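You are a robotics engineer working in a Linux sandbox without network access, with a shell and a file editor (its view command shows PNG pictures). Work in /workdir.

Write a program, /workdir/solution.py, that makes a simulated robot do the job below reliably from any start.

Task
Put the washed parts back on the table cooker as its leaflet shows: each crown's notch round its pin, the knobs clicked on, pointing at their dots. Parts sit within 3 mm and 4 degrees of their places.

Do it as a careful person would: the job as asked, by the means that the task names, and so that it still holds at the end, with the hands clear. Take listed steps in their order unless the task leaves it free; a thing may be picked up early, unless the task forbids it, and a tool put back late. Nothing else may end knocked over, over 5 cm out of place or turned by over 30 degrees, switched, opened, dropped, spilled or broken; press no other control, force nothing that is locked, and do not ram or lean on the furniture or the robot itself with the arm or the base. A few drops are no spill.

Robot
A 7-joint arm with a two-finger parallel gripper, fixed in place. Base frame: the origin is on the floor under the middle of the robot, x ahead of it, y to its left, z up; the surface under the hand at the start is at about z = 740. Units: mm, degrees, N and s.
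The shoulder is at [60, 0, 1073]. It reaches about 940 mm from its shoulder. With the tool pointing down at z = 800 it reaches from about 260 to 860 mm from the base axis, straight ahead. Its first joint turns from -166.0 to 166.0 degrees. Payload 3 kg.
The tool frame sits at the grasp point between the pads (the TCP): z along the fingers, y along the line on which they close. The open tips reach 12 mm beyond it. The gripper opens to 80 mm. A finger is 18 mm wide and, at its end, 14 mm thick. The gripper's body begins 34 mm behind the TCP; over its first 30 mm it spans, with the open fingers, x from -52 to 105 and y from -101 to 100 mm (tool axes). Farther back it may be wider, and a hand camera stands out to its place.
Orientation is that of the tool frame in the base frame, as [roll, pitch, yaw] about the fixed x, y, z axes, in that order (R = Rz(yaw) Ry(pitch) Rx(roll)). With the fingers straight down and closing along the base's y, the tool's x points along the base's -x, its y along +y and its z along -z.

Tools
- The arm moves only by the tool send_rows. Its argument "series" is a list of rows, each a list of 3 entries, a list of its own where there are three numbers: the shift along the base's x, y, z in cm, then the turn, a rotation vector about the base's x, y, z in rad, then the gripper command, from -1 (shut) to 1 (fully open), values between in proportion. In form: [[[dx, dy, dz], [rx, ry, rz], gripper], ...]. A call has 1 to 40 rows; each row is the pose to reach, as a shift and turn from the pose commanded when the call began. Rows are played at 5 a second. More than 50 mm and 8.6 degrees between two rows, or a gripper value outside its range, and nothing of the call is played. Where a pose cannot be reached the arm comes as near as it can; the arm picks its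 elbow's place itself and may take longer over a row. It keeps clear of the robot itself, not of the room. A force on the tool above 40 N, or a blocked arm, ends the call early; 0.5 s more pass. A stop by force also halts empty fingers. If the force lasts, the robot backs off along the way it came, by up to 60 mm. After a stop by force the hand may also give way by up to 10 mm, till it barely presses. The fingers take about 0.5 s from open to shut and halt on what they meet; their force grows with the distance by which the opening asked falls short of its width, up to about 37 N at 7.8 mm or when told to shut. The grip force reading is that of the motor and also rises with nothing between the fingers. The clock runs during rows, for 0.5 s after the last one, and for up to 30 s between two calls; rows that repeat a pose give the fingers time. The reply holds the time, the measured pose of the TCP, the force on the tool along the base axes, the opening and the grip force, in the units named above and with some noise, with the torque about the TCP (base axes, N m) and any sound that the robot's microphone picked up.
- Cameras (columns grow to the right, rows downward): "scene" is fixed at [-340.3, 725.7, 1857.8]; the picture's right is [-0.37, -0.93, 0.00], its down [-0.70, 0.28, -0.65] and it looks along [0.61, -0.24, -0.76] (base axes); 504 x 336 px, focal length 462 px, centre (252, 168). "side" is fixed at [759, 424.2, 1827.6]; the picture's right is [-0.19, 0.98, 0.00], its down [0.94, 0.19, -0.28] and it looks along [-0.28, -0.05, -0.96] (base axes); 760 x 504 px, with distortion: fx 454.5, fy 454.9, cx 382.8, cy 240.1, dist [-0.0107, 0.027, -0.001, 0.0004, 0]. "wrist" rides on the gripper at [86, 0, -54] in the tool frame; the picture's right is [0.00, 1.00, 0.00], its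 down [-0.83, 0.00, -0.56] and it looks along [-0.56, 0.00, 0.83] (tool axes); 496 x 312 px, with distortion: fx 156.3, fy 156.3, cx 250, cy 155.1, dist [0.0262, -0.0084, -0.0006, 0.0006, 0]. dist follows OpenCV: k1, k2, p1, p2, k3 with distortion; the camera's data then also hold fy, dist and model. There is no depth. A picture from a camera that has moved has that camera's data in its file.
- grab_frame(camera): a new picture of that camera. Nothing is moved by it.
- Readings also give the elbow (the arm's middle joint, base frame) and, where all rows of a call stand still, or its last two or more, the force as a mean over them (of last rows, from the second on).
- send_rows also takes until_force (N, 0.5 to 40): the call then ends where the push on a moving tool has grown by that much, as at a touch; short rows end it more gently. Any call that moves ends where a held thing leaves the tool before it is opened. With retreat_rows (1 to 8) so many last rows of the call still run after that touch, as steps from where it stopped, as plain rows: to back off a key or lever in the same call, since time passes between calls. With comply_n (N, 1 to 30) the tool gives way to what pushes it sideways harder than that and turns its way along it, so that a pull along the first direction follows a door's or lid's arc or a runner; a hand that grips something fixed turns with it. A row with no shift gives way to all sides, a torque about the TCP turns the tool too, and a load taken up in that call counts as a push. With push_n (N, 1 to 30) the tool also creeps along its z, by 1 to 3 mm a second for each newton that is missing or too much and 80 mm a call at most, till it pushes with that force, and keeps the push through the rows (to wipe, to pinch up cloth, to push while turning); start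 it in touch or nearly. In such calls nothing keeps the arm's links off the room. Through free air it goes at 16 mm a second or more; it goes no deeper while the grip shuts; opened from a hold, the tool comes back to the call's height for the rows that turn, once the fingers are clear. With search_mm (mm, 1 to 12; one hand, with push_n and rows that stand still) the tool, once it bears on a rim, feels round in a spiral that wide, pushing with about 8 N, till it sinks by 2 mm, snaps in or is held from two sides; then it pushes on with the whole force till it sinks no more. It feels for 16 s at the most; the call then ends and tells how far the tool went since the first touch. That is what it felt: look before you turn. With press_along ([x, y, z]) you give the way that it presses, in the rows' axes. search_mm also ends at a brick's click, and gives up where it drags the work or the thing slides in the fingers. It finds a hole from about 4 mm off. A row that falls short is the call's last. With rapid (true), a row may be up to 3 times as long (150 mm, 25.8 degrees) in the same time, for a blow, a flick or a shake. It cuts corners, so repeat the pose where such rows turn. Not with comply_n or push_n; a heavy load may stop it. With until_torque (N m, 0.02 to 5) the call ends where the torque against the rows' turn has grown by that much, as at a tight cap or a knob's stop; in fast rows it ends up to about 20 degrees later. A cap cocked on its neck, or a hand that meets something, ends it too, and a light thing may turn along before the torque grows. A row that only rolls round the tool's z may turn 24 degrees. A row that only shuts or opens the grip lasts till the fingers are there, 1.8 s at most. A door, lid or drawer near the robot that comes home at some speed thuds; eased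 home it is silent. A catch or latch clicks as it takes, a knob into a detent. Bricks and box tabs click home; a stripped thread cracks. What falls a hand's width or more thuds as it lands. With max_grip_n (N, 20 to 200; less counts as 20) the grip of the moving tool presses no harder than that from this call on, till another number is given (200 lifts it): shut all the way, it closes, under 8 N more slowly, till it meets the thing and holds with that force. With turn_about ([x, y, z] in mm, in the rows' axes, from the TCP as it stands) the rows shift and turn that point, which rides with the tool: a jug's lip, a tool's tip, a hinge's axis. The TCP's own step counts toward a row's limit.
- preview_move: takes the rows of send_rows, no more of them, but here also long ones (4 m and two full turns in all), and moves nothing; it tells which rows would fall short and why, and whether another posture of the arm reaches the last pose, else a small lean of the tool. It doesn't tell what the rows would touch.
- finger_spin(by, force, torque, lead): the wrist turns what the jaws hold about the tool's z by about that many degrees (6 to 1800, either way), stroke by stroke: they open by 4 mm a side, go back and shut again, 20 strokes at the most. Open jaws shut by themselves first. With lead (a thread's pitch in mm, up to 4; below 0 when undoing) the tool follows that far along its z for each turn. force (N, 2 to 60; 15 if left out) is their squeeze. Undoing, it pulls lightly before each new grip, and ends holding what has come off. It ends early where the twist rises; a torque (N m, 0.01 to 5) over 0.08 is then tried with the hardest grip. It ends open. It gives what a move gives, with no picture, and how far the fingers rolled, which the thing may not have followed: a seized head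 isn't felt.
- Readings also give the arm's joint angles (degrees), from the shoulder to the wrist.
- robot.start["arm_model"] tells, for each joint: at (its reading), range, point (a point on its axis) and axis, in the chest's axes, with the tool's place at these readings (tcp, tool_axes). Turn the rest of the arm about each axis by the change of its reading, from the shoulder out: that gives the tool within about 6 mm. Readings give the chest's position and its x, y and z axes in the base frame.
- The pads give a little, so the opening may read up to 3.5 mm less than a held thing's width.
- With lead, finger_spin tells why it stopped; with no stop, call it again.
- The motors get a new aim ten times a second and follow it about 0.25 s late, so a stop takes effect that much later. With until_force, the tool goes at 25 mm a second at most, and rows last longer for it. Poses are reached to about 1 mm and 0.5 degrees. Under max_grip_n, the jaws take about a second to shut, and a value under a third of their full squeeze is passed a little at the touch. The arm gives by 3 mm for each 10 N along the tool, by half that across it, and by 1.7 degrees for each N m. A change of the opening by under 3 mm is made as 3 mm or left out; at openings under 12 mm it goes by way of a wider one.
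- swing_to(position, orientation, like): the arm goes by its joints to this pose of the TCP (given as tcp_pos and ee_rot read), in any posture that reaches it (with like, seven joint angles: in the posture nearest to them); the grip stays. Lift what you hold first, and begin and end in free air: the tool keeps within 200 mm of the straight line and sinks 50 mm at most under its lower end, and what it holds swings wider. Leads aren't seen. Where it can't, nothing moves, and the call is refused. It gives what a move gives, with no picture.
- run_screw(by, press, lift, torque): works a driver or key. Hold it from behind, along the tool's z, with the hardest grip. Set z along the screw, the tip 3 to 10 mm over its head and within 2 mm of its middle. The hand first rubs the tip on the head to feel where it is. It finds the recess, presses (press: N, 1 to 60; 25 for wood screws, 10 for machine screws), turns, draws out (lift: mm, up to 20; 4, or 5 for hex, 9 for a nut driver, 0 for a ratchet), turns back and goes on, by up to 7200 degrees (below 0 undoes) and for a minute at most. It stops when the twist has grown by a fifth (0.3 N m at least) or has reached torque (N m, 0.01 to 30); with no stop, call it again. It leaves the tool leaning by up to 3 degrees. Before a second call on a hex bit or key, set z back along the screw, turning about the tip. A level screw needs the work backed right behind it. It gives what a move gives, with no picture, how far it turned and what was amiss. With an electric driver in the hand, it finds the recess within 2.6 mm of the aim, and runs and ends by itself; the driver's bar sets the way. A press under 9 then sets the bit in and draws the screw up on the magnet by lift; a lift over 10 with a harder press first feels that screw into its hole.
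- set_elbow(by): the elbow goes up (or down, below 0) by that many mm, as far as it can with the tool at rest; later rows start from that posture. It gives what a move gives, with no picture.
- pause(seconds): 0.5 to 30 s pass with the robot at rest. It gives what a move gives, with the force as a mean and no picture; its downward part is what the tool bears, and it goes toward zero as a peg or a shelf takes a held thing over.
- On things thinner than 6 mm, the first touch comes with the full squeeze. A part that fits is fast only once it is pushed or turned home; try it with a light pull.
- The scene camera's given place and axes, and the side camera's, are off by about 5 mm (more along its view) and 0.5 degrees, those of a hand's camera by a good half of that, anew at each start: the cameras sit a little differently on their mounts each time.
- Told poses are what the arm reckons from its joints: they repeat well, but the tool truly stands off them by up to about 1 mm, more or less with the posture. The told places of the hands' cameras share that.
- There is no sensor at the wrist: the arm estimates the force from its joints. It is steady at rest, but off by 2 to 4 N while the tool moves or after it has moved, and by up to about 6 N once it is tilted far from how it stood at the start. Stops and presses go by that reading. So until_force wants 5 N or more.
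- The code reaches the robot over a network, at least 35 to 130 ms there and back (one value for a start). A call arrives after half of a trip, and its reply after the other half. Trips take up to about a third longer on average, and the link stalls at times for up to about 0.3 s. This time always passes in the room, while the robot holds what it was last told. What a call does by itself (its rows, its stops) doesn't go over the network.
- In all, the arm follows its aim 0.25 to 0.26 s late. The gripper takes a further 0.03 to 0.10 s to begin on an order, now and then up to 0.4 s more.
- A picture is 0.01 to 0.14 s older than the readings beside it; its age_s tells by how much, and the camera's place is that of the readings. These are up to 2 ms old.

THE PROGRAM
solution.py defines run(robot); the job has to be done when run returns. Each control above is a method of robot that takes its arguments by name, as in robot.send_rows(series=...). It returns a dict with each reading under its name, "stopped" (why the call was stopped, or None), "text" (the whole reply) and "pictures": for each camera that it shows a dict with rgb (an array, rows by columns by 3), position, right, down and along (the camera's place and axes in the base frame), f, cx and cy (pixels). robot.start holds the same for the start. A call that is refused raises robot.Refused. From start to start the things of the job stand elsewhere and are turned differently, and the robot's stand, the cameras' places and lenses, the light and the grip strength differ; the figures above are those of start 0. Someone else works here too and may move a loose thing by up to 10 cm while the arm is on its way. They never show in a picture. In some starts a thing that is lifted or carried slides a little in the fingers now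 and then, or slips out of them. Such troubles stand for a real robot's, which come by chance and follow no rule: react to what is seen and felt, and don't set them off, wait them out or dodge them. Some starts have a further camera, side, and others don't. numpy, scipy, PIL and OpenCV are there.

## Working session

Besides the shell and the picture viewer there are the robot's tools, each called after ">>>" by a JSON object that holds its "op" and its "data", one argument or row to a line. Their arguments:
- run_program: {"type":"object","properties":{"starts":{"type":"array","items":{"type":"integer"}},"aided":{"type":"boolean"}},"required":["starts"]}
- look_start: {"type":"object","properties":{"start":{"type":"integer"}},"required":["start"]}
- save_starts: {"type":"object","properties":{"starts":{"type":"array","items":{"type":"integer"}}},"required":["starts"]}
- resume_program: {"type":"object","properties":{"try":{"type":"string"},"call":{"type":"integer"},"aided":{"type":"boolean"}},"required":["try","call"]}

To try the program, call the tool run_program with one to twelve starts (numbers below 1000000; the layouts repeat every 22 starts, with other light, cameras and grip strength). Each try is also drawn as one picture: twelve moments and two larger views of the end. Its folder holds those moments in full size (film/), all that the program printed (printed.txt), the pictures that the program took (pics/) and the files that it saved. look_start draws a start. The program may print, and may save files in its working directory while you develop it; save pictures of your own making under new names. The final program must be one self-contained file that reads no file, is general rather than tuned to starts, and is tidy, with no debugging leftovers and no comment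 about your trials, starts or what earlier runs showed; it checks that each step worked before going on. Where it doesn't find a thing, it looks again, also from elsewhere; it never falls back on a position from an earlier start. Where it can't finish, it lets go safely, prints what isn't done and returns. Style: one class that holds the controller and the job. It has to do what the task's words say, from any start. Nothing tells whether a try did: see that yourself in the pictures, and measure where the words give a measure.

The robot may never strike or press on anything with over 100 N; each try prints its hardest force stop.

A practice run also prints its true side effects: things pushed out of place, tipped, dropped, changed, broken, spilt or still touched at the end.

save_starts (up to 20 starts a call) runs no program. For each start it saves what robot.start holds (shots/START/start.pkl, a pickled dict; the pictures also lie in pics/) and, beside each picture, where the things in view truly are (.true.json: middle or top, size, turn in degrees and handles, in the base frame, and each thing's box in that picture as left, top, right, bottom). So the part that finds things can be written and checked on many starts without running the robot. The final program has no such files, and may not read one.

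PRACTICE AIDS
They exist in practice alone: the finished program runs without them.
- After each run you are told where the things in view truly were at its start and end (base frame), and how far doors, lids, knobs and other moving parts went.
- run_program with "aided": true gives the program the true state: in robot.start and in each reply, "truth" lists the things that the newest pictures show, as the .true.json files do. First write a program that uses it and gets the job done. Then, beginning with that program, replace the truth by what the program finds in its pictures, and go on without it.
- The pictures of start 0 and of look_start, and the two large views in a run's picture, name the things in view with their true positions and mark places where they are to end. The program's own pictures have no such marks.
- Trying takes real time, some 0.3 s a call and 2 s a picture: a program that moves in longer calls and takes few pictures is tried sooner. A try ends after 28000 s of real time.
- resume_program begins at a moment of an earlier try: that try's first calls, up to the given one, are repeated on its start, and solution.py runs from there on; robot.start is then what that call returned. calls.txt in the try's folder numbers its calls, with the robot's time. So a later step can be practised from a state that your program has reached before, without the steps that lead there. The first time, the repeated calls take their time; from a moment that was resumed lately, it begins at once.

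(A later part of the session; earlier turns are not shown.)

```bash
cd /workdir && cat src/a_core.py
```

```text
"""Puts the washed parts back on the table cooker, in the order of its leaflet.

Things are found by their round edges and measured by laying models of their edges on the hand
camera's pictures. Poses are 4 x 4 matrices in the base frame, in mm and degrees.
"""
from contextlib import suppress
from functools import lru_cache
from itertools import product
from types import SimpleNamespace

import cv2
import numpy as np
from scipy.ndimage import maximum_filter, shift
from scipy.spatial import ConvexHull
from scipy.spatial.transform import Rotation

# ---------------------------------------------------------------- poses

UP = np.array([0.0, 0.0, 1.0])
inverse = np.linalg.inv


def frame(x=0.0, y=0.0, z=0.0, yaw=0.0, pitch=0.0, roll=0.0):
    pose = np.eye(4)
    pose[:3, :3] = Rotation.from_euler("xyz", [roll, pitch, yaw], degrees=True).as_matrix()
    pose[:3, 3] = x, y, z
    return pose


def twist(step):
    """The pose given by a shift and a rotation vector."""
    pose = np.eye(4)
    pose[:3, :3] = cv2.Rodrigues(np.radians(step[3:6]))[0]
    pose[:3, 3] = step[:3]
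    return pose


def untwist(pose):
    return np.r_[pose[:3, 3], Rotation.from_matrix(pose[:3, :3]).as_rotvec(degrees=True)]


def carry(pose, points):
    return points @ pose[:3, :3].T + pose[:3, 3]


def raised(pose, by):
    return frame(z=by) @ pose


def at_height(pose, z):
    return raised(pose, z - pose[2, 3])


def withdrawn(tool, by):
    """A tool pose moved as nearly upwards as the plane of its pads allows."""
    return frame(*by * unit(UP - tool[2, 1] * tool[:3, 1])) @ tool


def apart(a, b):
    return np.linalg.norm(a[:3, 3] - b[:3, 3])


def unit(vectors):
    return vectors / (np.linalg.norm(vectors, axis=-1, keepdims=True) + 1e-9)


def dot(a, b):
    return (a * b).sum(-1, keepdims=True)


def wrap(angle, period=360.0):
    return (angle + period / 2) % period - period / 2


def yaw_of(pose):
    return np.degrees(np.arctan2(pose[..., 1, 0] - pose[..., 0, 1], pose[..., 0, 0] + pose[..., 1, 1]))


def tilt_of(pose):
    return np.degrees(np.arccos(np.clip(pose[2, 2], -1, 1)))


# ---------------------------------------------------------------- solids and their edges

OUTLINE, PAINT, CREASE, SLIT = range(4)
"""Edge kinds: a dark thing's outline, paint that is dark on the left, any step, a fine dark line."""


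def tube(inner, outer, low, high, x=0.0, y=0.0):
    return SimpleNamespace(round=True, at=frame(x, y), inner=inner, outer=outer, low=low, high=high)


def block(xs, ys, zs, yaw=0.0, roll=0.0):
    return SimpleNamespace(round=False, at=frame(yaw=yaw, roll=roll), box=np.array([xs, ys, zs], float).T)


def circle(kind, radius, z, x=0.0, y=0.0, spacing=2.0):
    """Rows of point, direction and kind along a level circle."""
    angle = np.linspace(0, 2 * np.pi, max(12, int(2 * np.pi * radius / spacing)), endpoint=False)
    cos, sin, one = np.cos(angle), np.sin(angle), np.ones_like(angle)
    return np.c_[x + radius * cos, y + radius * sin, z * one, -sin, cos, 0 * one, kind * one]


def path(kind, *corners, at=np.eye(4), spacing=2.0):
    """Rows of point, direction and kind along straight stretches from corner to corner."""
    corners, rows = carry(at, np.array(corners, float)), []
    for a, b in zip(corners, corners[1:]):
        count = max(1, int(np.linalg.norm(b - a) / spacing))
        rows += [np.r_[a + (b - a) * (k + 0.5) / count, unit(b - a), kind] for k in range(count)]
    return np.array(rows)


def outlines(solids, spacing=2.0):
    edges = []
    for s in solids:
        if s.round:
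            edges += [circle(OUTLINE, r, z, *s.at[:2, 3], spacing)
                      for r in (s.inner, s.outer) if r for z in (s.low, s.high)]
            continue
        (x0, y0, z0), (x1, y1, z1) = s.box
        lap = [(x0, y0), (x1, y0), (x1, y1), (x0, y1), (x0, y0)]
        edges += [path(OUTLINE, *[(*c, z) for c in lap], at=s.at, spacing=spacing) for z in (z0, z1)]
        edges += [path(OUTLINE, (*c, z0), (*c, z1), at=s.at, spacing=spacing) for c in lap[1:]]
    return edges


def blocked(solids, eye, points, reach=1.0, margin=0.0):
    """Which rays from the eye meet a solid within `reach` times the way to their point."""
    hit = np.zeros(len(points), bool)
    for s in solids:
        origin = (eye - s.at[:3, 3]) @ s.at[:3, :3]
        way = (points - eye) @ s.at[:3, :3]
        way[np.abs(way) < 1e-9] = 1e-9
        if s.round:
            ends = (np.array([[s.low - margin], [s.high + margin]]) - origin[2]) / way[:, 2]
            near, far = np.maximum(ends.min(0), 0), np.minimum(ends.max(0), reach)
            closest = np.clip(-(way[:, :2] @ origin[:2]) / (way[:, :2] ** 2).sum(1), near, far)
            r = np.linalg.norm(origin[:2] + np.array([closest, near, far])[..., None] * way[:, :2], axis=2)
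            hit |= (near < far) & (r[0] < s.outer + margin) & (r[1:].max(0) > s.inner - margin)
        else:
            ends = (s.box + [[-margin], [margin]] - origin)[:, None] / way
            hit |= np.maximum(ends.min(0).max(1), 0) < np.minimum(ends.max(0).min(1), reach)
    return hit


def distance(solids, points):
    """The least distance from the points to the solids; below zero where one is inside."""
    least = np.inf
    for s in solids if len(points) else ():
        p = (points - s.at[:3, 3]) @ s.at[:3, :3]
        if s.round:
            r = np.hypot(p[:, 0], p[:, 1])
            beyond = np.c_[np.maximum(r - s.outer, (s.inner or -np.inf) - r),
                           np.maximum(p[:, 2] - s.high, s.low - p[:, 2])]
        else:
            beyond = np.maximum(p - s.box[1], s.box[0] - p)
        least = min(least, (np.linalg.norm(np.maximum(beyond, 0), axis=1) + np.minimum(beyond.max(1), 0)).min())
    return least


def within(shape, pose, spot, margin=0.0):
    return distance(shape.solids, (inverse(pose) @ spot)[None, :3, 3]) <= margin


def clearance(shape, pose, things, enough=25.0):
    """How far a shape at a pose stays from the things, each a shape and its pose."""
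    least = enough
    for other, other_pose in things:
        between = inverse(other_pose) @ pose
        for a, b, carrier in ((shape, other, between), (other, shape, inverse(between))):
            points = carry(carrier, a.wire)
            near = np.all((points > b.bounds[0] - enough) & (points < b.bounds[1] + enough), axis=1)
            least = min(least, distance(b.solids, points[near]))
    return least


def lowest(shape, poses):
    return (poses[..., 2, :3] @ shape.hull.T).min(-1) + poses[..., 2, 3]


def middle_of(shape, pose):
    return frame(*carry(pose, shape.bounds.mean(0)))


def spun(shape, pose, **angles):
    """A pose turned about the shape's middle, round the base frame's axes."""
    middle = middle_of(shape, pose)
    return middle @ frame(**angles) @ inverse(middle) @ pose


def set_down(shape, attitude):
    """The pose in which a shape, turned to an attitude, stands on the origin."""
    return frame(*-middle_of(shape, attitude)[:2, 3], -lowest(shape, attitude)) @ attitude


# ---------------------------------------------------------------- pictures


def make_view(picture):
    """A picture with its lens, its camera's pose and its brightness gradient."""
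    rgb = np.asarray(picture["rgb"], np.float32)
    grey = cv2.GaussianBlur(rgb.mean(2), (0, 0), 0.6)
    level = cv2.GaussianBlur(grey, (0, 0), 8) + 30
    slope = np.dstack([cv2.Scharr(grey, cv2.CV_32F, *d) / (32 * level) for d in ((1, 0), (0, 1))])
    camera = np.eye(4)
    camera[:3, :3] = Rotation.from_matrix(np.array([picture[k] for k in ("right", "down", "along")]).T).as_matrix()
    camera[:3, 3] = picture["position"]
    return SimpleNamespace(
        rgb=rgb, grey=grey, slope=slope, camera=camera, screens=[],
        grain=max(0.012, 2.5 * np.percentile(np.linalg.norm(slope, axis=2), 30)),
        focal=np.array([picture["f"], picture.get("fy", picture["f"])]),
        centre=np.array([picture["cx"], picture["cy"]]), dist=picture.get("dist", np.zeros(5)))


def project(view, pose, points):
    """The pixels of points given in the frame `pose`; what is behind the camera lands far outside."""
    points = carry(inverse(view.camera) @ pose, points)
    flat = np.clip(points[..., :2] / np.maximum(points[..., 2:], 1e-3), -2.5, 2.5)
    x, y = flat[..., 0], flat[..., 1]
    k1, k2, p1, p2, k3 = view.dist
    r2 = np.minimum(x * x + y * y, 4.0)
    bulge = 1 + r2 * (k1 + r2 * (k2 + r2 * k3))
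    bent = np.stack([x * bulge + 2 * p1 * x * y + p2 * (r2 + 2 * x * x),
                     y * bulge + 2 * p2 * x * y + p1 * (r2 + 2 * y * y)], -1)
    return bent * view.focal + view.centre


def inside(view, pixels, border=3):
    return np.all((pixels > border) & (pixels < np.array(view.grey.shape[::-1]) - 1 - border), -1)


def sample(image, pixels):
    return cv2.remap(image, pixels.astype(np.float32), None, cv2.INTER_LINEAR)


def visible_edges(shape, pose, view, screens):
    """The shape's edge points that show in a view, with the picture's normal from dark to light."""
    eye = (inverse(pose) @ view.camera)[:3, 3]
    points, ways, kinds = shape.edges[:, :3], shape.edges[:, 3:6], shape.edges[:, 6]
    left = np.cross(ways, unit(points - eye))
    keep = (np.linalg.norm(left, axis=1) > 0.3) & inside(view, project(view, pose, points))
    keep &= (kinds != SLIT) | (np.linalg.norm(eye) < 180)
    points, ways, kinds, left = points[keep], ways[keep], kinds[keep], unit(left[keep])
    on_left = blocked(shape.solids, eye, points + 0.15 * left, 9.0)
    on_right = blocked(shape.solids, eye, points - 0.15 * left, 9.0)
    keep = np.where(kinds == OUTLINE, on_left != on_right, ~blocked(shape.solids, eye, points, 1.0, -0.3))
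    for screen, screen_pose in view.screens + screens:
        back = inverse(screen_pose)
        keep &= ~blocked(screen.solids, (back @ view.camera)[:3, 3], carry(back @ pose, points), 1.0, 0.7)
    side = np.where((kinds == OUTLINE) & on_right, -1.0, 1.0)[keep]
    points, ways = points[keep], ways[keep]
    pixels = project(view, pose, points)
    along = unit(project(view, pose, points + 0.1 * ways) - pixels)
    return SimpleNamespace(points=points, kinds=kinds[keep], pixels=pixels,
                           normals=along[:, ::-1] * [-1, 1] * side[:, None])


def edge_strength(view, edges, pixels):
    """The slope across and along each edge point at each of its candidate pixels, in grains."""
    if not len(pixels):
        return np.zeros((2, *pixels.shape[:2]))
    normals, kinds = edges.normals[:, None], edges.kinds[:, None]
    slope = sample(view.slope, pixels)
    across = slope[..., 0] * normals[..., 0] + slope[..., 1] * normals[..., 1]
    along = slope[..., 0] * normals[..., 1] - slope[..., 1] * normals[..., 0]
    strength = np.where(kinds == CREASE, np.abs(across), across)
    slits = edges.kinds == SLIT
    if slits.any():
        n = normals[slits]
        rise, fall = ((sample(view.slope, pixels[slits] + s * n) * s * n).sum(-1) for s in (1, -1))
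        strength[slits] = (rise + fall) / 2 - np.abs(rise - fall) / 4
    return strength / view.grain, np.abs(along) / view.grain


def belief(strength):
    """From 0 to 1: how surely a slope of so many grains is an edge."""
    return np.maximum(strength, 0) ** 2 / (strength ** 2 + 1.5)


def edge_offsets(view, edges, reach):
    """Per edge point, the way in pixels along its normal to the picture's edge, and a weight."""
    steps = np.arange(-reach - 0.5, reach + 0.6, 0.5)
    strength, askew = edge_strength(view, edges, edges.pixels[:, None] + steps[:, None] * edges.normals[:, None])
    middle = strength[:, 1:-1]
    peak = (middle >= strength[:, :-2]) & (middle > strength[:, 2:])
    clear = np.maximum(middle - askew[:, 1:-1], 0) * peak
    best = np.argmax(np.sqrt(clear) * np.exp(-0.7 * (steps[1:-1] / reach) ** 2), axis=1)
    rows = np.arange(len(best))
    before, at, after = strength[rows[:, None], np.clip(best[:, None] + [-1, 1, 3], 0, len(steps) - 1)].T
    between = np.clip(0.5 * (before - after) / np.minimum(before - 2 * at + after, -1e-6), -0.5, 0.5)
    return steps[best + 1] + between, belief(clear[rows, best])


def align(shape, views, screens, poses_for, spread, reaches=(5, 3.5, 2.5, 1.5, 1.5)):
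    """Finds the unknowns that lay a shape's edges on those in the views.

    `poses_for(unknowns)` gives the shape's pose for each view, and `spread` tells how far each
    unknown may be from zero. Returns the unknowns and each edge point's agreement from 0 to 1.
    """
    spread = np.maximum(spread, 1e-3)
    x = np.zeros(len(spread))

    def misses(unknowns):
        return np.concatenate([((project(view, pose, e.points) - e.pixels) * e.normals).sum(1) - offsets
                               for view, pose, e, (offsets, _) in zip(views, poses_for(unknowns), seen, found)])

    for reach in reaches:
        seen = [visible_edges(shape, pose, view, screens) for view, pose in zip(views, poses_for(x))]
        found = [edge_offsets(view, edges, reach) for view, edges in zip(views, seen)]
        trust = np.concatenate([weights for _, weights in found])
        miss = misses(x)
        rate = np.array([(misses(x + 0.01 * d) - miss) / 0.01 for d in np.eye(len(x))]).T
        step = np.zeros(len(x))
        for width in reach * np.array([0.8, 0.6, 0.45, 0.3, 0.3]):
            weighted = rate.T * trust / (1 + ((miss + rate @ step) / width) ** 2) ** 2
            step = -np.linalg.solve(weighted @ rate + np.diag(spread ** -2), weighted @ miss + x / spread ** 2)
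        x = x + step
    return x, trust * np.exp(-((miss + rate @ step) / 0.9) ** 2)


def best_match(shape, poses, shifts, views, screens):
    """Of all the poses, each moved by each of the shifts, the one whose edges show best."""
    totals, counts = np.zeros((len(poses), len(shifts))), np.zeros((len(poses), 1))
    for k, pose in enumerate(poses):
        for view in views:
            edges = visible_edges(shape, pose, view, screens)
            pixels = project(view, pose, edges.points[:, None] + shifts @ pose[:3, :3])
            strength, askew = edge_strength(view, edges, pixels)
            totals[k] += belief(strength - askew).sum(0)
            counts[k] += len(pixels)
    merit = totals - 0.5 * counts * (totals / np.maximum(counts, 1)).max()
    k, j = np.unravel_index(merit.argmax(), merit.shape)
    return frame(*shifts[j]) @ poses[k]


def lattice(xs=(0,), ys=(0,), zs=(0,)):
    return np.stack(np.meshgrid(xs, ys, zs), -1).reshape(-1, 3)


def circle_votes(view, area, span, cell, circles):
    """Over a level area: how well circles (radius, height, which side is dark) show round each spot."""
    xs, ys = np.meshgrid(*(np.arange(-half, half + cell, cell) for half in span))
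    votes = np.zeros(xs.shape)
    for z in {z for _, z, _ in circles}:
        pixels = project(view, area, np.dstack([xs, ys, np.full(xs.shape, z)])).astype(np.float32)
        slope = sample(view.slope, pixels)
        way = np.arctan2(*((slope * np.gradient(pixels, axis=axis)).sum(-1) for axis in (0, 1)))
        sure = (belief(np.linalg.norm(slope, axis=2) / view.grain) * inside(view, pixels)).astype(np.float32)
        for radius, _, dark in (c for c in circles if c[1] == z):
            steps = cell * np.arange(-int(radius / cell) - 1, int(radius / cell) + 2)
            spoke = steps + 1j * steps[:, None]
            rim = np.maximum(1 - np.abs(np.abs(spoke) - radius) / cell, 0)
            for turns, share in ((1, 0.5 * dark), (2, 0.5)) if dark else ((2, 1.0),):
                for wave in (np.cos, np.sin):
                    kernel = share * rim * wave(turns * np.angle(spoke)) / rim.sum()
                    votes += cv2.filter2D(sure * wave(turns * way), -1, kernel, borderType=cv2.BORDER_CONSTANT)
    return votes / len(circles)


def peaks(votes, span, cell, count):
    """The strongest spots of a map of votes, each as its row and column and its x and y."""
    rows, columns = np.nonzero(votes == maximum_filter(votes, int(30 / cell) | 1))
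    best = np.argsort(-votes[rows, columns])[:count]
    return [((r, c), c * cell - span[0], r * cell - span[1]) for r, c in zip(rows[best], columns[best])]


def edge_distances(view):
    """Each pixel's distance from an edge across each of 16 directions: any edge, then one that brightens that way."""
    size, way = np.linalg.norm(view.slope, axis=2), unit(view.slope)
    pixels = np.dstack(np.meshgrid(*map(np.arange, size.shape[::-1])))
    ridge = (size > 1.5 * view.grain) & (size >= np.maximum(sample(size, pixels + way), sample(size, pixels - way)))
    distances = [cv2.distanceTransform(np.uint8(~ridge | (way @ (np.cos(angle), np.sin(angle)) < 0.9)), cv2.DIST_L2, 3)
                 for angle in np.arange(16) * np.pi / 8]
    return np.r_[np.minimum(distances, np.roll(distances, 8, 0)), distances]


def circle_search(views, circles, spots, heights):
    """Poses over the spots, at any tilt and between two heights, in which the circles show; the best come first.

    A pose for each spot is improved by random steps, while the edges that count have to lie ever nearer.
    """
    chance, distances = np.random.default_rng(0), [edge_distances(view) for view in views]
    radii, levels, dark = np.array(circles).T[..., None]
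    angles = np.radians(np.arange(0, 360, 30) + 11 * np.arange(len(circles))[:, None])
    hoops = np.dstack(np.broadcast_arrays(radii * np.cos(angles), radii * np.sin(angles), levels))

    def merit(steps):
        turns = Rotation.from_rotvec(steps[:, 3:], degrees=True).as_matrix()
        points, total = hoops @ turns.transpose(0, 2, 1)[:, None] + steps[:, None, None, :3], 0
        for view, nearness in zip(views, maps):
            pixels = project(view, np.eye(4), points)
            normals = (np.roll(pixels, 1, 2) - np.roll(pixels, -1, 2))[..., ::-1] * (1, -1)
            normals *= np.sign(dot(normals, pixels - np.roll(pixels, 6, 2))) * np.sign(dark + 0.5)[..., None]
            ways = np.rint(np.arctan2(normals[..., 1], normals[..., 0]) * 8 / np.pi).astype(int) % 16 + 16 * (dark != 0)
            seen = inside(view, pixels)
            columns, rows = np.moveaxis(np.rint(pixels * seen[..., None]).astype(int), -1, 0)
            total += np.where(seen, nearness[ways, rows, columns], 0.1).mean((1, 2))
        return total

    def drawn():
        places = chance.uniform((-6, -6, heights[0]), (6, 6, heights[1]), spots.shape) + spots * (1, 1, 0)
        return np.c_[places, chance.normal(size=spots.shape) * (28, 28, 0)]

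    def nudged():
        return steps + chance.normal(size=steps.shape) * width * (0.8, 0.8, 1, 2, 2, 0)

    steps = drawn()
    for width, propose, tries in ((4, drawn, 240), (4, nudged, 60), (2.8, nudged, 60), (1.6, nudged, 100)):
        maps = [np.array([near - 0.7 * cv2.blur(near, (25, 25)) for near in np.exp(-(each / width) ** 2)])
                for each in distances]
        best = merit(steps)
        for _ in range(tries):
            tried = propose()
            value = merit(tried)
            steps, best = np.where((value > best)[:, None], tried, steps), np.maximum(value, best)
        steps = steps[np.argsort(-best)[:400]]
    return [twist(step) for k, step in enumerate(steps)
            if np.all(np.linalg.norm(steps[:k, :3] - step[:3], axis=1) > 12)]
```

```bash
cd /workdir && cat src/b_shapes.py
```

```text
# ---------------------------------------------------------------- the cooker, its parts and the hand
# A part's origin is the middle of its underside. The cooker's is on its top, midway between the
# burners, with y towards the back. A part in its place is not turned against the cooker.
# Besides its solids and edges, a part's shape tells:
#   period   the turn after which it looks the same (0: any turn)
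#   turns    the turns that are tried in a picture
#   circles  the round edges that it is found by: radius, height and which side is dark
#   give     how far it may shift and swing between the pads
#   rests    the attitudes that it can lie in
#   rim      where it is held to be turned over: radius, lower and upper height
#   stages   the tilts at which it may then be let go, each with a cost; from under 90 it falls upright

DOWN = np.diag([-1.0, 1.0, -1.0, 1.0])
UPRIGHT, ON_EDGE, OVERTURNED = (frame(pitch=tilt) for tilt in (0, 90, 180))
CAMERA_MOUNT = np.array([[0, -0.8269, -0.5624, 86.4], [1, 0, 0, 0], [0, -0.5624, 0.8269, -54.6], [0, 0, 0, 1]])


def shape_of(solids, edges=(), **facts):
    wire = np.vstack(outlines(solids, 4))[:, :3]
    return SimpleNamespace(solids=solids, edges=np.vstack(edges or [np.zeros((0, 7))]), wire=wire,
                           hull=wire[ConvexHull(wire).vertices], bounds=np.array([wire.min(0), wire.max(0)]), **facts)


def crown_shape(radius, top, facets):
    solids = [tube(6.2, radius - 0.5, 6, 17.7), tube(7.9, top - 0.6, 17, 24.4), tube(0, radius - 10, 0, 6)]
    edges = [circle(PAINT, 5.9, 21.6, spacing=1.5), circle(CREASE, 7.6, 25, spacing=1.5),
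             circle(CREASE, top, 23.6), circle(CREASE, radius, 6, spacing=4),
             circle(CREASE, radius - 10, 0), circle(PAINT, 5.2, 0, spacing=0.7) * (1, -1, 1, 1, -1, 1, 1)]
    edges += [path(CREASE, (x, -np.sqrt(radius ** 2 - x ** 2), 7), (x, -np.sqrt(radius ** 2 - x ** 2), 17), spacing=1.2)
              for x in (-5, 5)]
    edges += [path(SLIT, (radius, 0, 13), (radius, 0, 18), (radius - 3.2, 0, 19.3), at=frame(yaw=yaw), spacing=1.5)
              for yaw in range(-66, 247, 12)]
    return shape_of(solids, edges, kind="crown", radius=radius, facets=facets, period=360, turns=range(0, 12, 2),
                    circles=[(5.9, 21.6, 1), (top, 23.6, 0), (radius, 6, 0)], give=(0.2, 0, 4, 0, 1, 2),
                    rests=[UPRIGHT, ON_EDGE, OVERTURNED], rim=(radius, 6, 17.7), stages={25: 2, 63: 6, 92: 36})


def cap_shape(radius):
    solids = [tube(radius - 3, radius, 0, 7.8), tube(0, radius - 1.9, 5, 10)]
    creases = [circle(CREASE, radius - inset, z) for inset, z in ((1.9, 10), (0, 7.8), (0, 0))]
    return shape_of(solids, outlines(solids, 3) + creases, kind="cap", radius=radius, period=0, turns=[0],
                    circles=[(radius, 0, 1), (radius, 7.8, 1)], give=(0, 0, 4, 0, 0, 0),
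                    rests=[UPRIGHT, ON_EDGE], rim=(radius, 0, 7.8), stages={63: 6})


def support_shape():
    solids = [tube(65.1, 71.9, 0, 8.2)]
    for yaw in range(45, 360, 90):
        solids += [block((29.5, 73.5), (-2.6, 2.6), (35.5, 43.4), yaw), block((66, 73.5), (-2.6, 2.6), (5, 36), yaw)]
    return shape_of(solids, outlines(solids, 3), kind="support", radius=73, period=90, turns=range(0, 90, 3),
                    circles=[(71.9, 0, 1), (71.9, 8.2, 1), (65.1, 0, -1), (65.1, 8.2, -1)], give=(2, 0, 4, 0, 8, 0),
                    rests=[UPRIGHT], stages={})


def ring_shape():
    solids = [tube(23, 28.1, 0, 12), tube(45, 50, 6, 12)]
    edges = [circle(CREASE, r, z, spacing=2.5) for r in (23, 28.1, 45, 50) for z in (0 if r < 40 else 6, 12)]
    for yaw in range(0, 360, 60):
        solids.append(block((27, 46), (-1.75, 1.75), (6, 12), yaw))
        edges += [path(CREASE, (30, y, z), (43.5, y, z), at=frame(yaw=yaw)) for y in (-1.75, 1.75) for z in (6, 12)]
    return shape_of(solids, edges, kind="ring", radius=50, period=60, turns=range(0, 60, 3),
                    circles=[(r, 12, 0) for r in (23, 28.1, 45, 50)], give=(1, 0, 4, 0, 6, 1),
                    rests=[UPRIGHT, OVERTURNED], rim=(28.1, 0, 6), stages={80: 8})


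def knob_shape():
    solids = [tube(0, 17.9, 0, 5.7), tube(0, 17, 3, 7.4), block((-5.55, 5.55), (-16.4, 16.4), (5, 23.3))]
    pointer = [(-1.55, 2.8, 24), (-1.55, 15.3, 24), (1.55, 15.3, 24), (1.55, 2.8, 24), (-1.55, 2.8, 24)]
    marks = [path(PAINT, *pointer, spacing=0.8), circle(CREASE, 3.2, 0, spacing=1)]
    return shape_of(solids, outlines(solids, 1.5) + marks, kind="knob", radius=18, period=360, turns=range(0, 360, 6),
                    circles=[(17.9, 0, 1), (17.9, 5.7, 1)], give=(0, 0, 4, 0, 0, 0),
                    rests=[UPRIGHT, frame(roll=95), frame(pitch=125), OVERTURNED],
                    rim=(18, 0, 5.7), stages={45: 4, 120: 20})


def cooker_shape():
    solids, edges, burners = [block((-200, 200), (-146, 90), (-62, 0))], [], {}
    for x, bore, seat in ((-100, 20.3, 32), (100, 13.4, 25)):
        solids += [tube(bore, seat, 0, 7, x), tube(60.7, 62.5, 0, 7, x)]
        edges += [circle(PAINT, bore, 6.9, x), circle(CREASE, seat, 7.8, x), circle(CREASE, 60.7, 7, x, spacing=5)]
        burners[x] = [(bore, 6.9, 1), (62.5, 0, 1), (62.5, 7, 1)]
    for x in (-45, 45):
        solids.append(tube(0, 3, 0, 18, x, -118))
        edges += [circle(PAINT, 2.8, 0, x, -92, 0.8), circle(PAINT, 3, 0, x, -118, 1)]
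        for dx, y, size in ((-26, -118.8, 1.0), (-17, -137.6, 0.7)):
            flame = size * np.array([(2.3, 0, 0), (0, 5, 0), (-2.3, 0, 0), (0, -3.2, 0), (2.3, 0, 0)])
            edges.append(path(PAINT, *flame, at=frame(x + dx, y), spacing=1.2))
    return shape_of(solids, edges, kind="cooker", height=62, burners=burners)


def leaflet_shape():
    """The leaflet and its prop, from the middle of its lower edge; it is known by its outline and its dark drawings."""
    board, angles = block((-210, 210), (0, 328), (-160, 0), roll=54), np.linspace(0, 2 * np.pi, 17)
    drawings = [[(105, 39, 0), (199, 39, 0), (199, 96, 0), (105, 96, 0), (105, 39, 0)]]
    drawings += [np.c_[x + a * np.cos(angles), y + b * np.sin(angles), 0 * angles]
                 for x, y, a, b in ((128.5, 74, 17, 17), (175, 74, 17, 17), (-147, 38, 38, 26), (-9, 131, 9, 11))]
    edges = [path(PAINT, *lap, at=board.at, spacing=8) for lap in drawings]
    edges.append(path(CREASE, (-210, 328, 0), (-210, 5, 0), (210, 5, 0), (210, 328, 0), at=board.at, spacing=12))
    return shape_of([board], edges, kind="leaflet")


@lru_cache
def fingers_shape(gap):
    """Both fingers in the tool's frame, each as pad, shank and root."""
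    pieces = ((9, (0, 14), (-6, 12)), (10, (4, 21), (-16, -6)), (11, (8, 27), (-35, -16)))
    return shape_of([block((-half, half), sorted(side * (gap / 2 + np.array(across))), along)
                     for side in (1, -1) for half, across, along in pieces])


HAND = shape_of([block((-23, 23), (-103, 103), (-108, -34)), block((-54, -23), (-17, 17), (-85, -44)),
                 block((23, 76), (-10, 10), (-100, -68)), block((76, 112), (-16, 16), (-86, -60)),
                 block((90, 104), (-16, 16), (-60, -50)), tube(0, 46, -160, -108), tube(0, 54, -290, -160)])
"""Palm, the box on its back, the camera's stalk, the camera and the wrist, in the tool's frame."""
PALM = shape_of([block((-25, 25), (-104, 104), (-108, -34))])
BACK = shape_of([block(xs, (front, 600), (0, 270))
                 for xs, front in (((-700, -460), 230), ((-460, 460), 380), ((460, 700), 230))])
"""The room behind the table and behind the neighbouring work, which the hand keeps out of."""
COOKER, LEAFLET, SUPPORT, KNOB = cooker_shape(), leaflet_shape(), support_shape(), knob_shape()
STEPS = {
    "large crown": (crown_shape(30, 25.8, 14), frame(-100, 0, 0.5)),
    "small crown": (crown_shape(23, 19.6, 12), frame(100, 0, 0.5)),
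    "large cap": (cap_shape(30), frame(-100, 0, 20)),
    "small cap": (cap_shape(23), frame(100, 0, 20)),
    "left pan support": (SUPPORT, frame(-100, 0, 0)),
    "right pan support": (SUPPORT, frame(100, 0, 0)),
    "coffee pot ring": (ring_shape(), frame(100, 0, 38)),
    "left knob": (KNOB, frame(-45, -118, 0)),
    "right knob": (KNOB, frame(45, -118, 0)),
}
"""The leaflet's order, with each part's shape and its place on the cooker."""
COVERED = ("large crown", "small crown", "small cap")
"""The parts that later ones hide."""


def cooker_under(parts):
    """The cooker without the edges that the fitted parts hide or shade; a pan support stands in for its burner."""
    edges, burners = COOKER.edges, dict(COOKER.burners)
    for shape, place in (STEPS[name] for name in parts):
        edges = edges[np.linalg.norm(edges[:, :2] - place[:2, 3], axis=1) > shape.radius + 3]
        if shape is SUPPORT:
            burners[place[0, 3]] = shape.circles
    return SimpleNamespace(**{**vars(COOKER), "edges": edges, "burners": burners})


def cooker_guesses(cooker, view, area, span, cell):
    """Poses of the cooker that fit the two burners as one view shows them, with their votes."""
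    burners = {x: circle_votes(view, area, span, cell, circles) for x, circles in cooker.burners.items()}
    yaws = np.arange(0, 360, 2)
    ways = np.c_[np.sin(np.radians(yaws)), np.cos(np.radians(yaws))] / cell
    pairs = np.array([np.minimum(*(shift(votes, -x * way, order=0) for x, votes in burners.items())) for way in ways])
    votes, turn = pairs.max(0), yaws[pairs.argmax(0)]
    return [(area @ frame(x, y, 0, turn[spot]), votes[spot]) for spot, x, y in peaks(votes, span, cell, 2)]


def notch_of(shape, pose, views):
    """A crown's pose, turned by whole ports so that its notch lies where three ports are missing.

    Also tells how clear that is, as the lead over the next best turn, in ports.
    """
    angles = np.radians(np.arange(-90, 270, 6))
    radii = shape.radius - np.array([[0.7], [1.4], [2.1]])
    points = np.dstack([radii * np.cos(angles), radii * np.sin(angles), np.full((3, 60), 18.5)])
    dark = 0
    for view in views:
        grey = np.log(sample(view.grey, project(view, pose, points)).mean(0) + 10)
        dark += np.maximum(np.minimum(grey[1::2], np.roll(grey[1::2], 1)) - grey[::2], 0)
    three = dark + np.roll(dark, 1) + np.roll(dark, -1)
    first, second = np.argsort(three)[:2]
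    return pose @ frame(yaw=12 * first), (three[second] - three[first]) / (np.median(dark) + 0.01)


def flipped(shape, pose):
    """A pose turned over such that the widest stretch of the part stays where it is."""
    widest = max((solid for solid in shape.solids if solid.round), key=lambda solid: solid.outer)
    return pose @ frame(z=widest.low + widest.high) @ OVERTURNED


def side_of(shape, pose, views):
    """A cap's pose with the right side up: the hollow side shows its shaded inner wall across from the camera."""
    pose, shades = flipped(shape, pose) if tilt_of(pose) > 120 else pose, []
    for view in views if tilt_of(pose) < 60 else ():
        x, y, _ = (inverse(pose) @ view.camera)[:3, 3]
        angles, radii = np.arctan2(-y, -x) + np.radians(range(-50, 51, 5)), shape.radius - np.c_[[5, 6, 7, 8, 13]]
        points = np.dstack(np.broadcast_arrays(radii * np.cos(angles), radii * np.sin(angles), 10))
        *wall, floor = sample(view.grey, project(view, pose, points)) + 5
        shades.append(np.median(wall / floor, axis=1).min())
    return pose @ frame(z=10) @ OVERTURNED if shades and np.median(shades) < 0.78 else pose


# ---------------------------------------------------------------- grasps


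def grasp_with(tool, width, play, cost, shrinks=4, swivel=UPRIGHT):
    """A way to hold a part: the tool in its frame, the opening before, the gaps at which it is held, and a cost.

    `swivel` is how the part moves as the pads shut on it.
    """
    gaps = (max(width - shrinks, 2), width + 4)
    return SimpleNamespace(tool=tool, opening=min(width + play, 80), gaps=gaps, cost=cost, swivel=swivel)


def grasps_of(shape, firm):
    """Ways to hold a part by its upper side.

    Firm ones are deep and central, take a crown by its flats, and a knob across its bar, which lines
    the pointer up with the pads. The others only serve to lay a part where it can be taken firmly.
    """
    def grasp(at, z, heading, lean, width, play, cost, aside):
        tool = at @ frame(0, 0, z + min(0.13 * abs(lean), 3), heading) @ frame(aside, pitch=-lean) @ DOWN
        return grasp_with(tool, width, play, cost + (lean / 12) ** 2)

    middle, around = np.eye(4), range(0, 360, 15)
    leans, steep = (0, 5, -5, 10, -10, 20, -20), (30, -30, 40, -40)
    if shape.kind == "crown":
        ways = [(middle, 21, heading, lean, 2 * shape.radius, 16, abs(wrap(heading - 90)) / 60)
                for heading in np.arange(0, 360, 360 / shape.facets) if abs(wrap(heading, 180)) > 25 for lean in leans]
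        if not firm:
            ways += [(middle, 21, heading, lean, 2 * shape.radius, 16, 4) for heading in around for lean in leans]
    elif shape.kind == "cap":
        ways = [(middle, 13.5, heading, lean, 2 * shape.radius, 16, 0) for heading in around for lean in leans]
    elif shape.kind == "support":
        ways = [(frame(yaw=arm) @ frame(out), 44, heading, lean, 6, 24, (heading == 0) + (out - 40) / 4)
                for arm in range(45, 360, 90) for out in (40, 55, 68)[:1 if firm else 3]
                for heading in (0, 180) for lean in leans + steep]
    elif shape.kind == "ring":
        ways = [(frame(yaw=spoke) @ frame(36.5), 14, heading, lean, 27, 15, 0)
                for spoke in range(0, 360, 60) for heading in (90, 270) for lean in leans + steep * (not firm)]
    else:
        ways = [(middle, 21.5, heading, lean, 11.5, 18, 0) for heading in (90, 270) for lean in leans]
        if not firm:
            ways += [(middle, 22, heading, lean, 33, 18, 1) for heading in (0, 180) for lean in leans]
            ways += [(middle, 13, heading, lean, 36, 14, 2) for heading in around for lean in leans]
    offsets = [(0, 0)] if firm else [(0, 0), (3, 0), (0, 6), (0, -6)] + [(9, 0)] * (shape.kind == "knob")
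    return [grasp(at, z + rise, heading, lean, width, play, cost + rise + abs(aside) / 2, aside)
            for at, z, heading, lean, width, play, cost in ways for rise, aside in offsets if rise < 9 or z > 20]


def swivelling_grasps(pose, things):
    """Ways to pinch an arm of a pan support askew, so that it swivels into line with the pads, clear of the things."""
    grasps = []
    for arm, out, turn in product(range(45, 360, 90), (55, 67), range(-44, 45, 11)):
        at = frame(yaw=arm) @ frame(out, 0, 46)
        swivel = at @ frame(yaw=turn) @ inverse(at)
        if clearance(SUPPORT, pose @ swivel, things) > 2:
            grasps += [grasp_with(at @ frame(pitch=lean) @ frame(yaw=heading) @ DOWN, 6, 24 + abs(turn) / 5,
                                  out / 4 - 9 + abs(turn) / 11 + (lean / 12) ** 2, swivel=swivel)
                       for lean in range(0, 56, 5) for heading in (0, 180)]
    return grasps


def turning_grasps(shape):
    """Ways to hold a part by its rim from any side, with the fingers closing along its y."""
    radius, low, high = shape.rim
    contact, grasps = lattice(zs=np.arange(low + 0.25, high, 0.5)), []
    for x, back, side, angle in product((-5, 0, 5), (4, 7, 10, 13), (0, 180), range(0, 360, 5)):
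        tool = frame(z=(low + high) / 2, pitch=angle) @ frame(x, 0, back, side) @ DOWN
        across, _, along = carry(inverse(tool), contact).T
        on_pad = 0.5 * np.sum((np.abs(across) < 7.5) & (along < 10.5))
        if on_pad >= 3.5 and clearance(fingers_shape(round(2 * radius) + 16), tool, [(shape, UPRIGHT)], 2) > 0.8:
            grasps.append(grasp_with(tool, 2 * radius, 16, (abs(x) + back) / 5 + max(7 - on_pad, 0)))
    return grasps


def shifting_grasps(shape, pose):
    """Ways to take a part from above just as it lies; it may turn between the pads, and so get narrower."""
    centre, grasps = at_height(middle_of(shape, pose), lowest(shape, pose) + 15), []
    for heading, lean, aside in product(range(0, 360, 15), (0, 5, -5, 10, -10, 20, -20), (0, 5, -5)):
        tool = inverse(pose) @ centre @ frame(yaw=heading) @ frame(aside, pitch=-lean) @ DOWN
        across = carry(inverse(tool), shape.hull)[:, 1]
        if np.ptp(across) < 68:
            tool = tool @ frame(y=(across.min() + across.max()) / 2)
            grasps.append(grasp_with(tool, np.ptp(across), 12, abs(aside) / 2 + (lean / 12) ** 2, shrinks=40))
    return grasps
```

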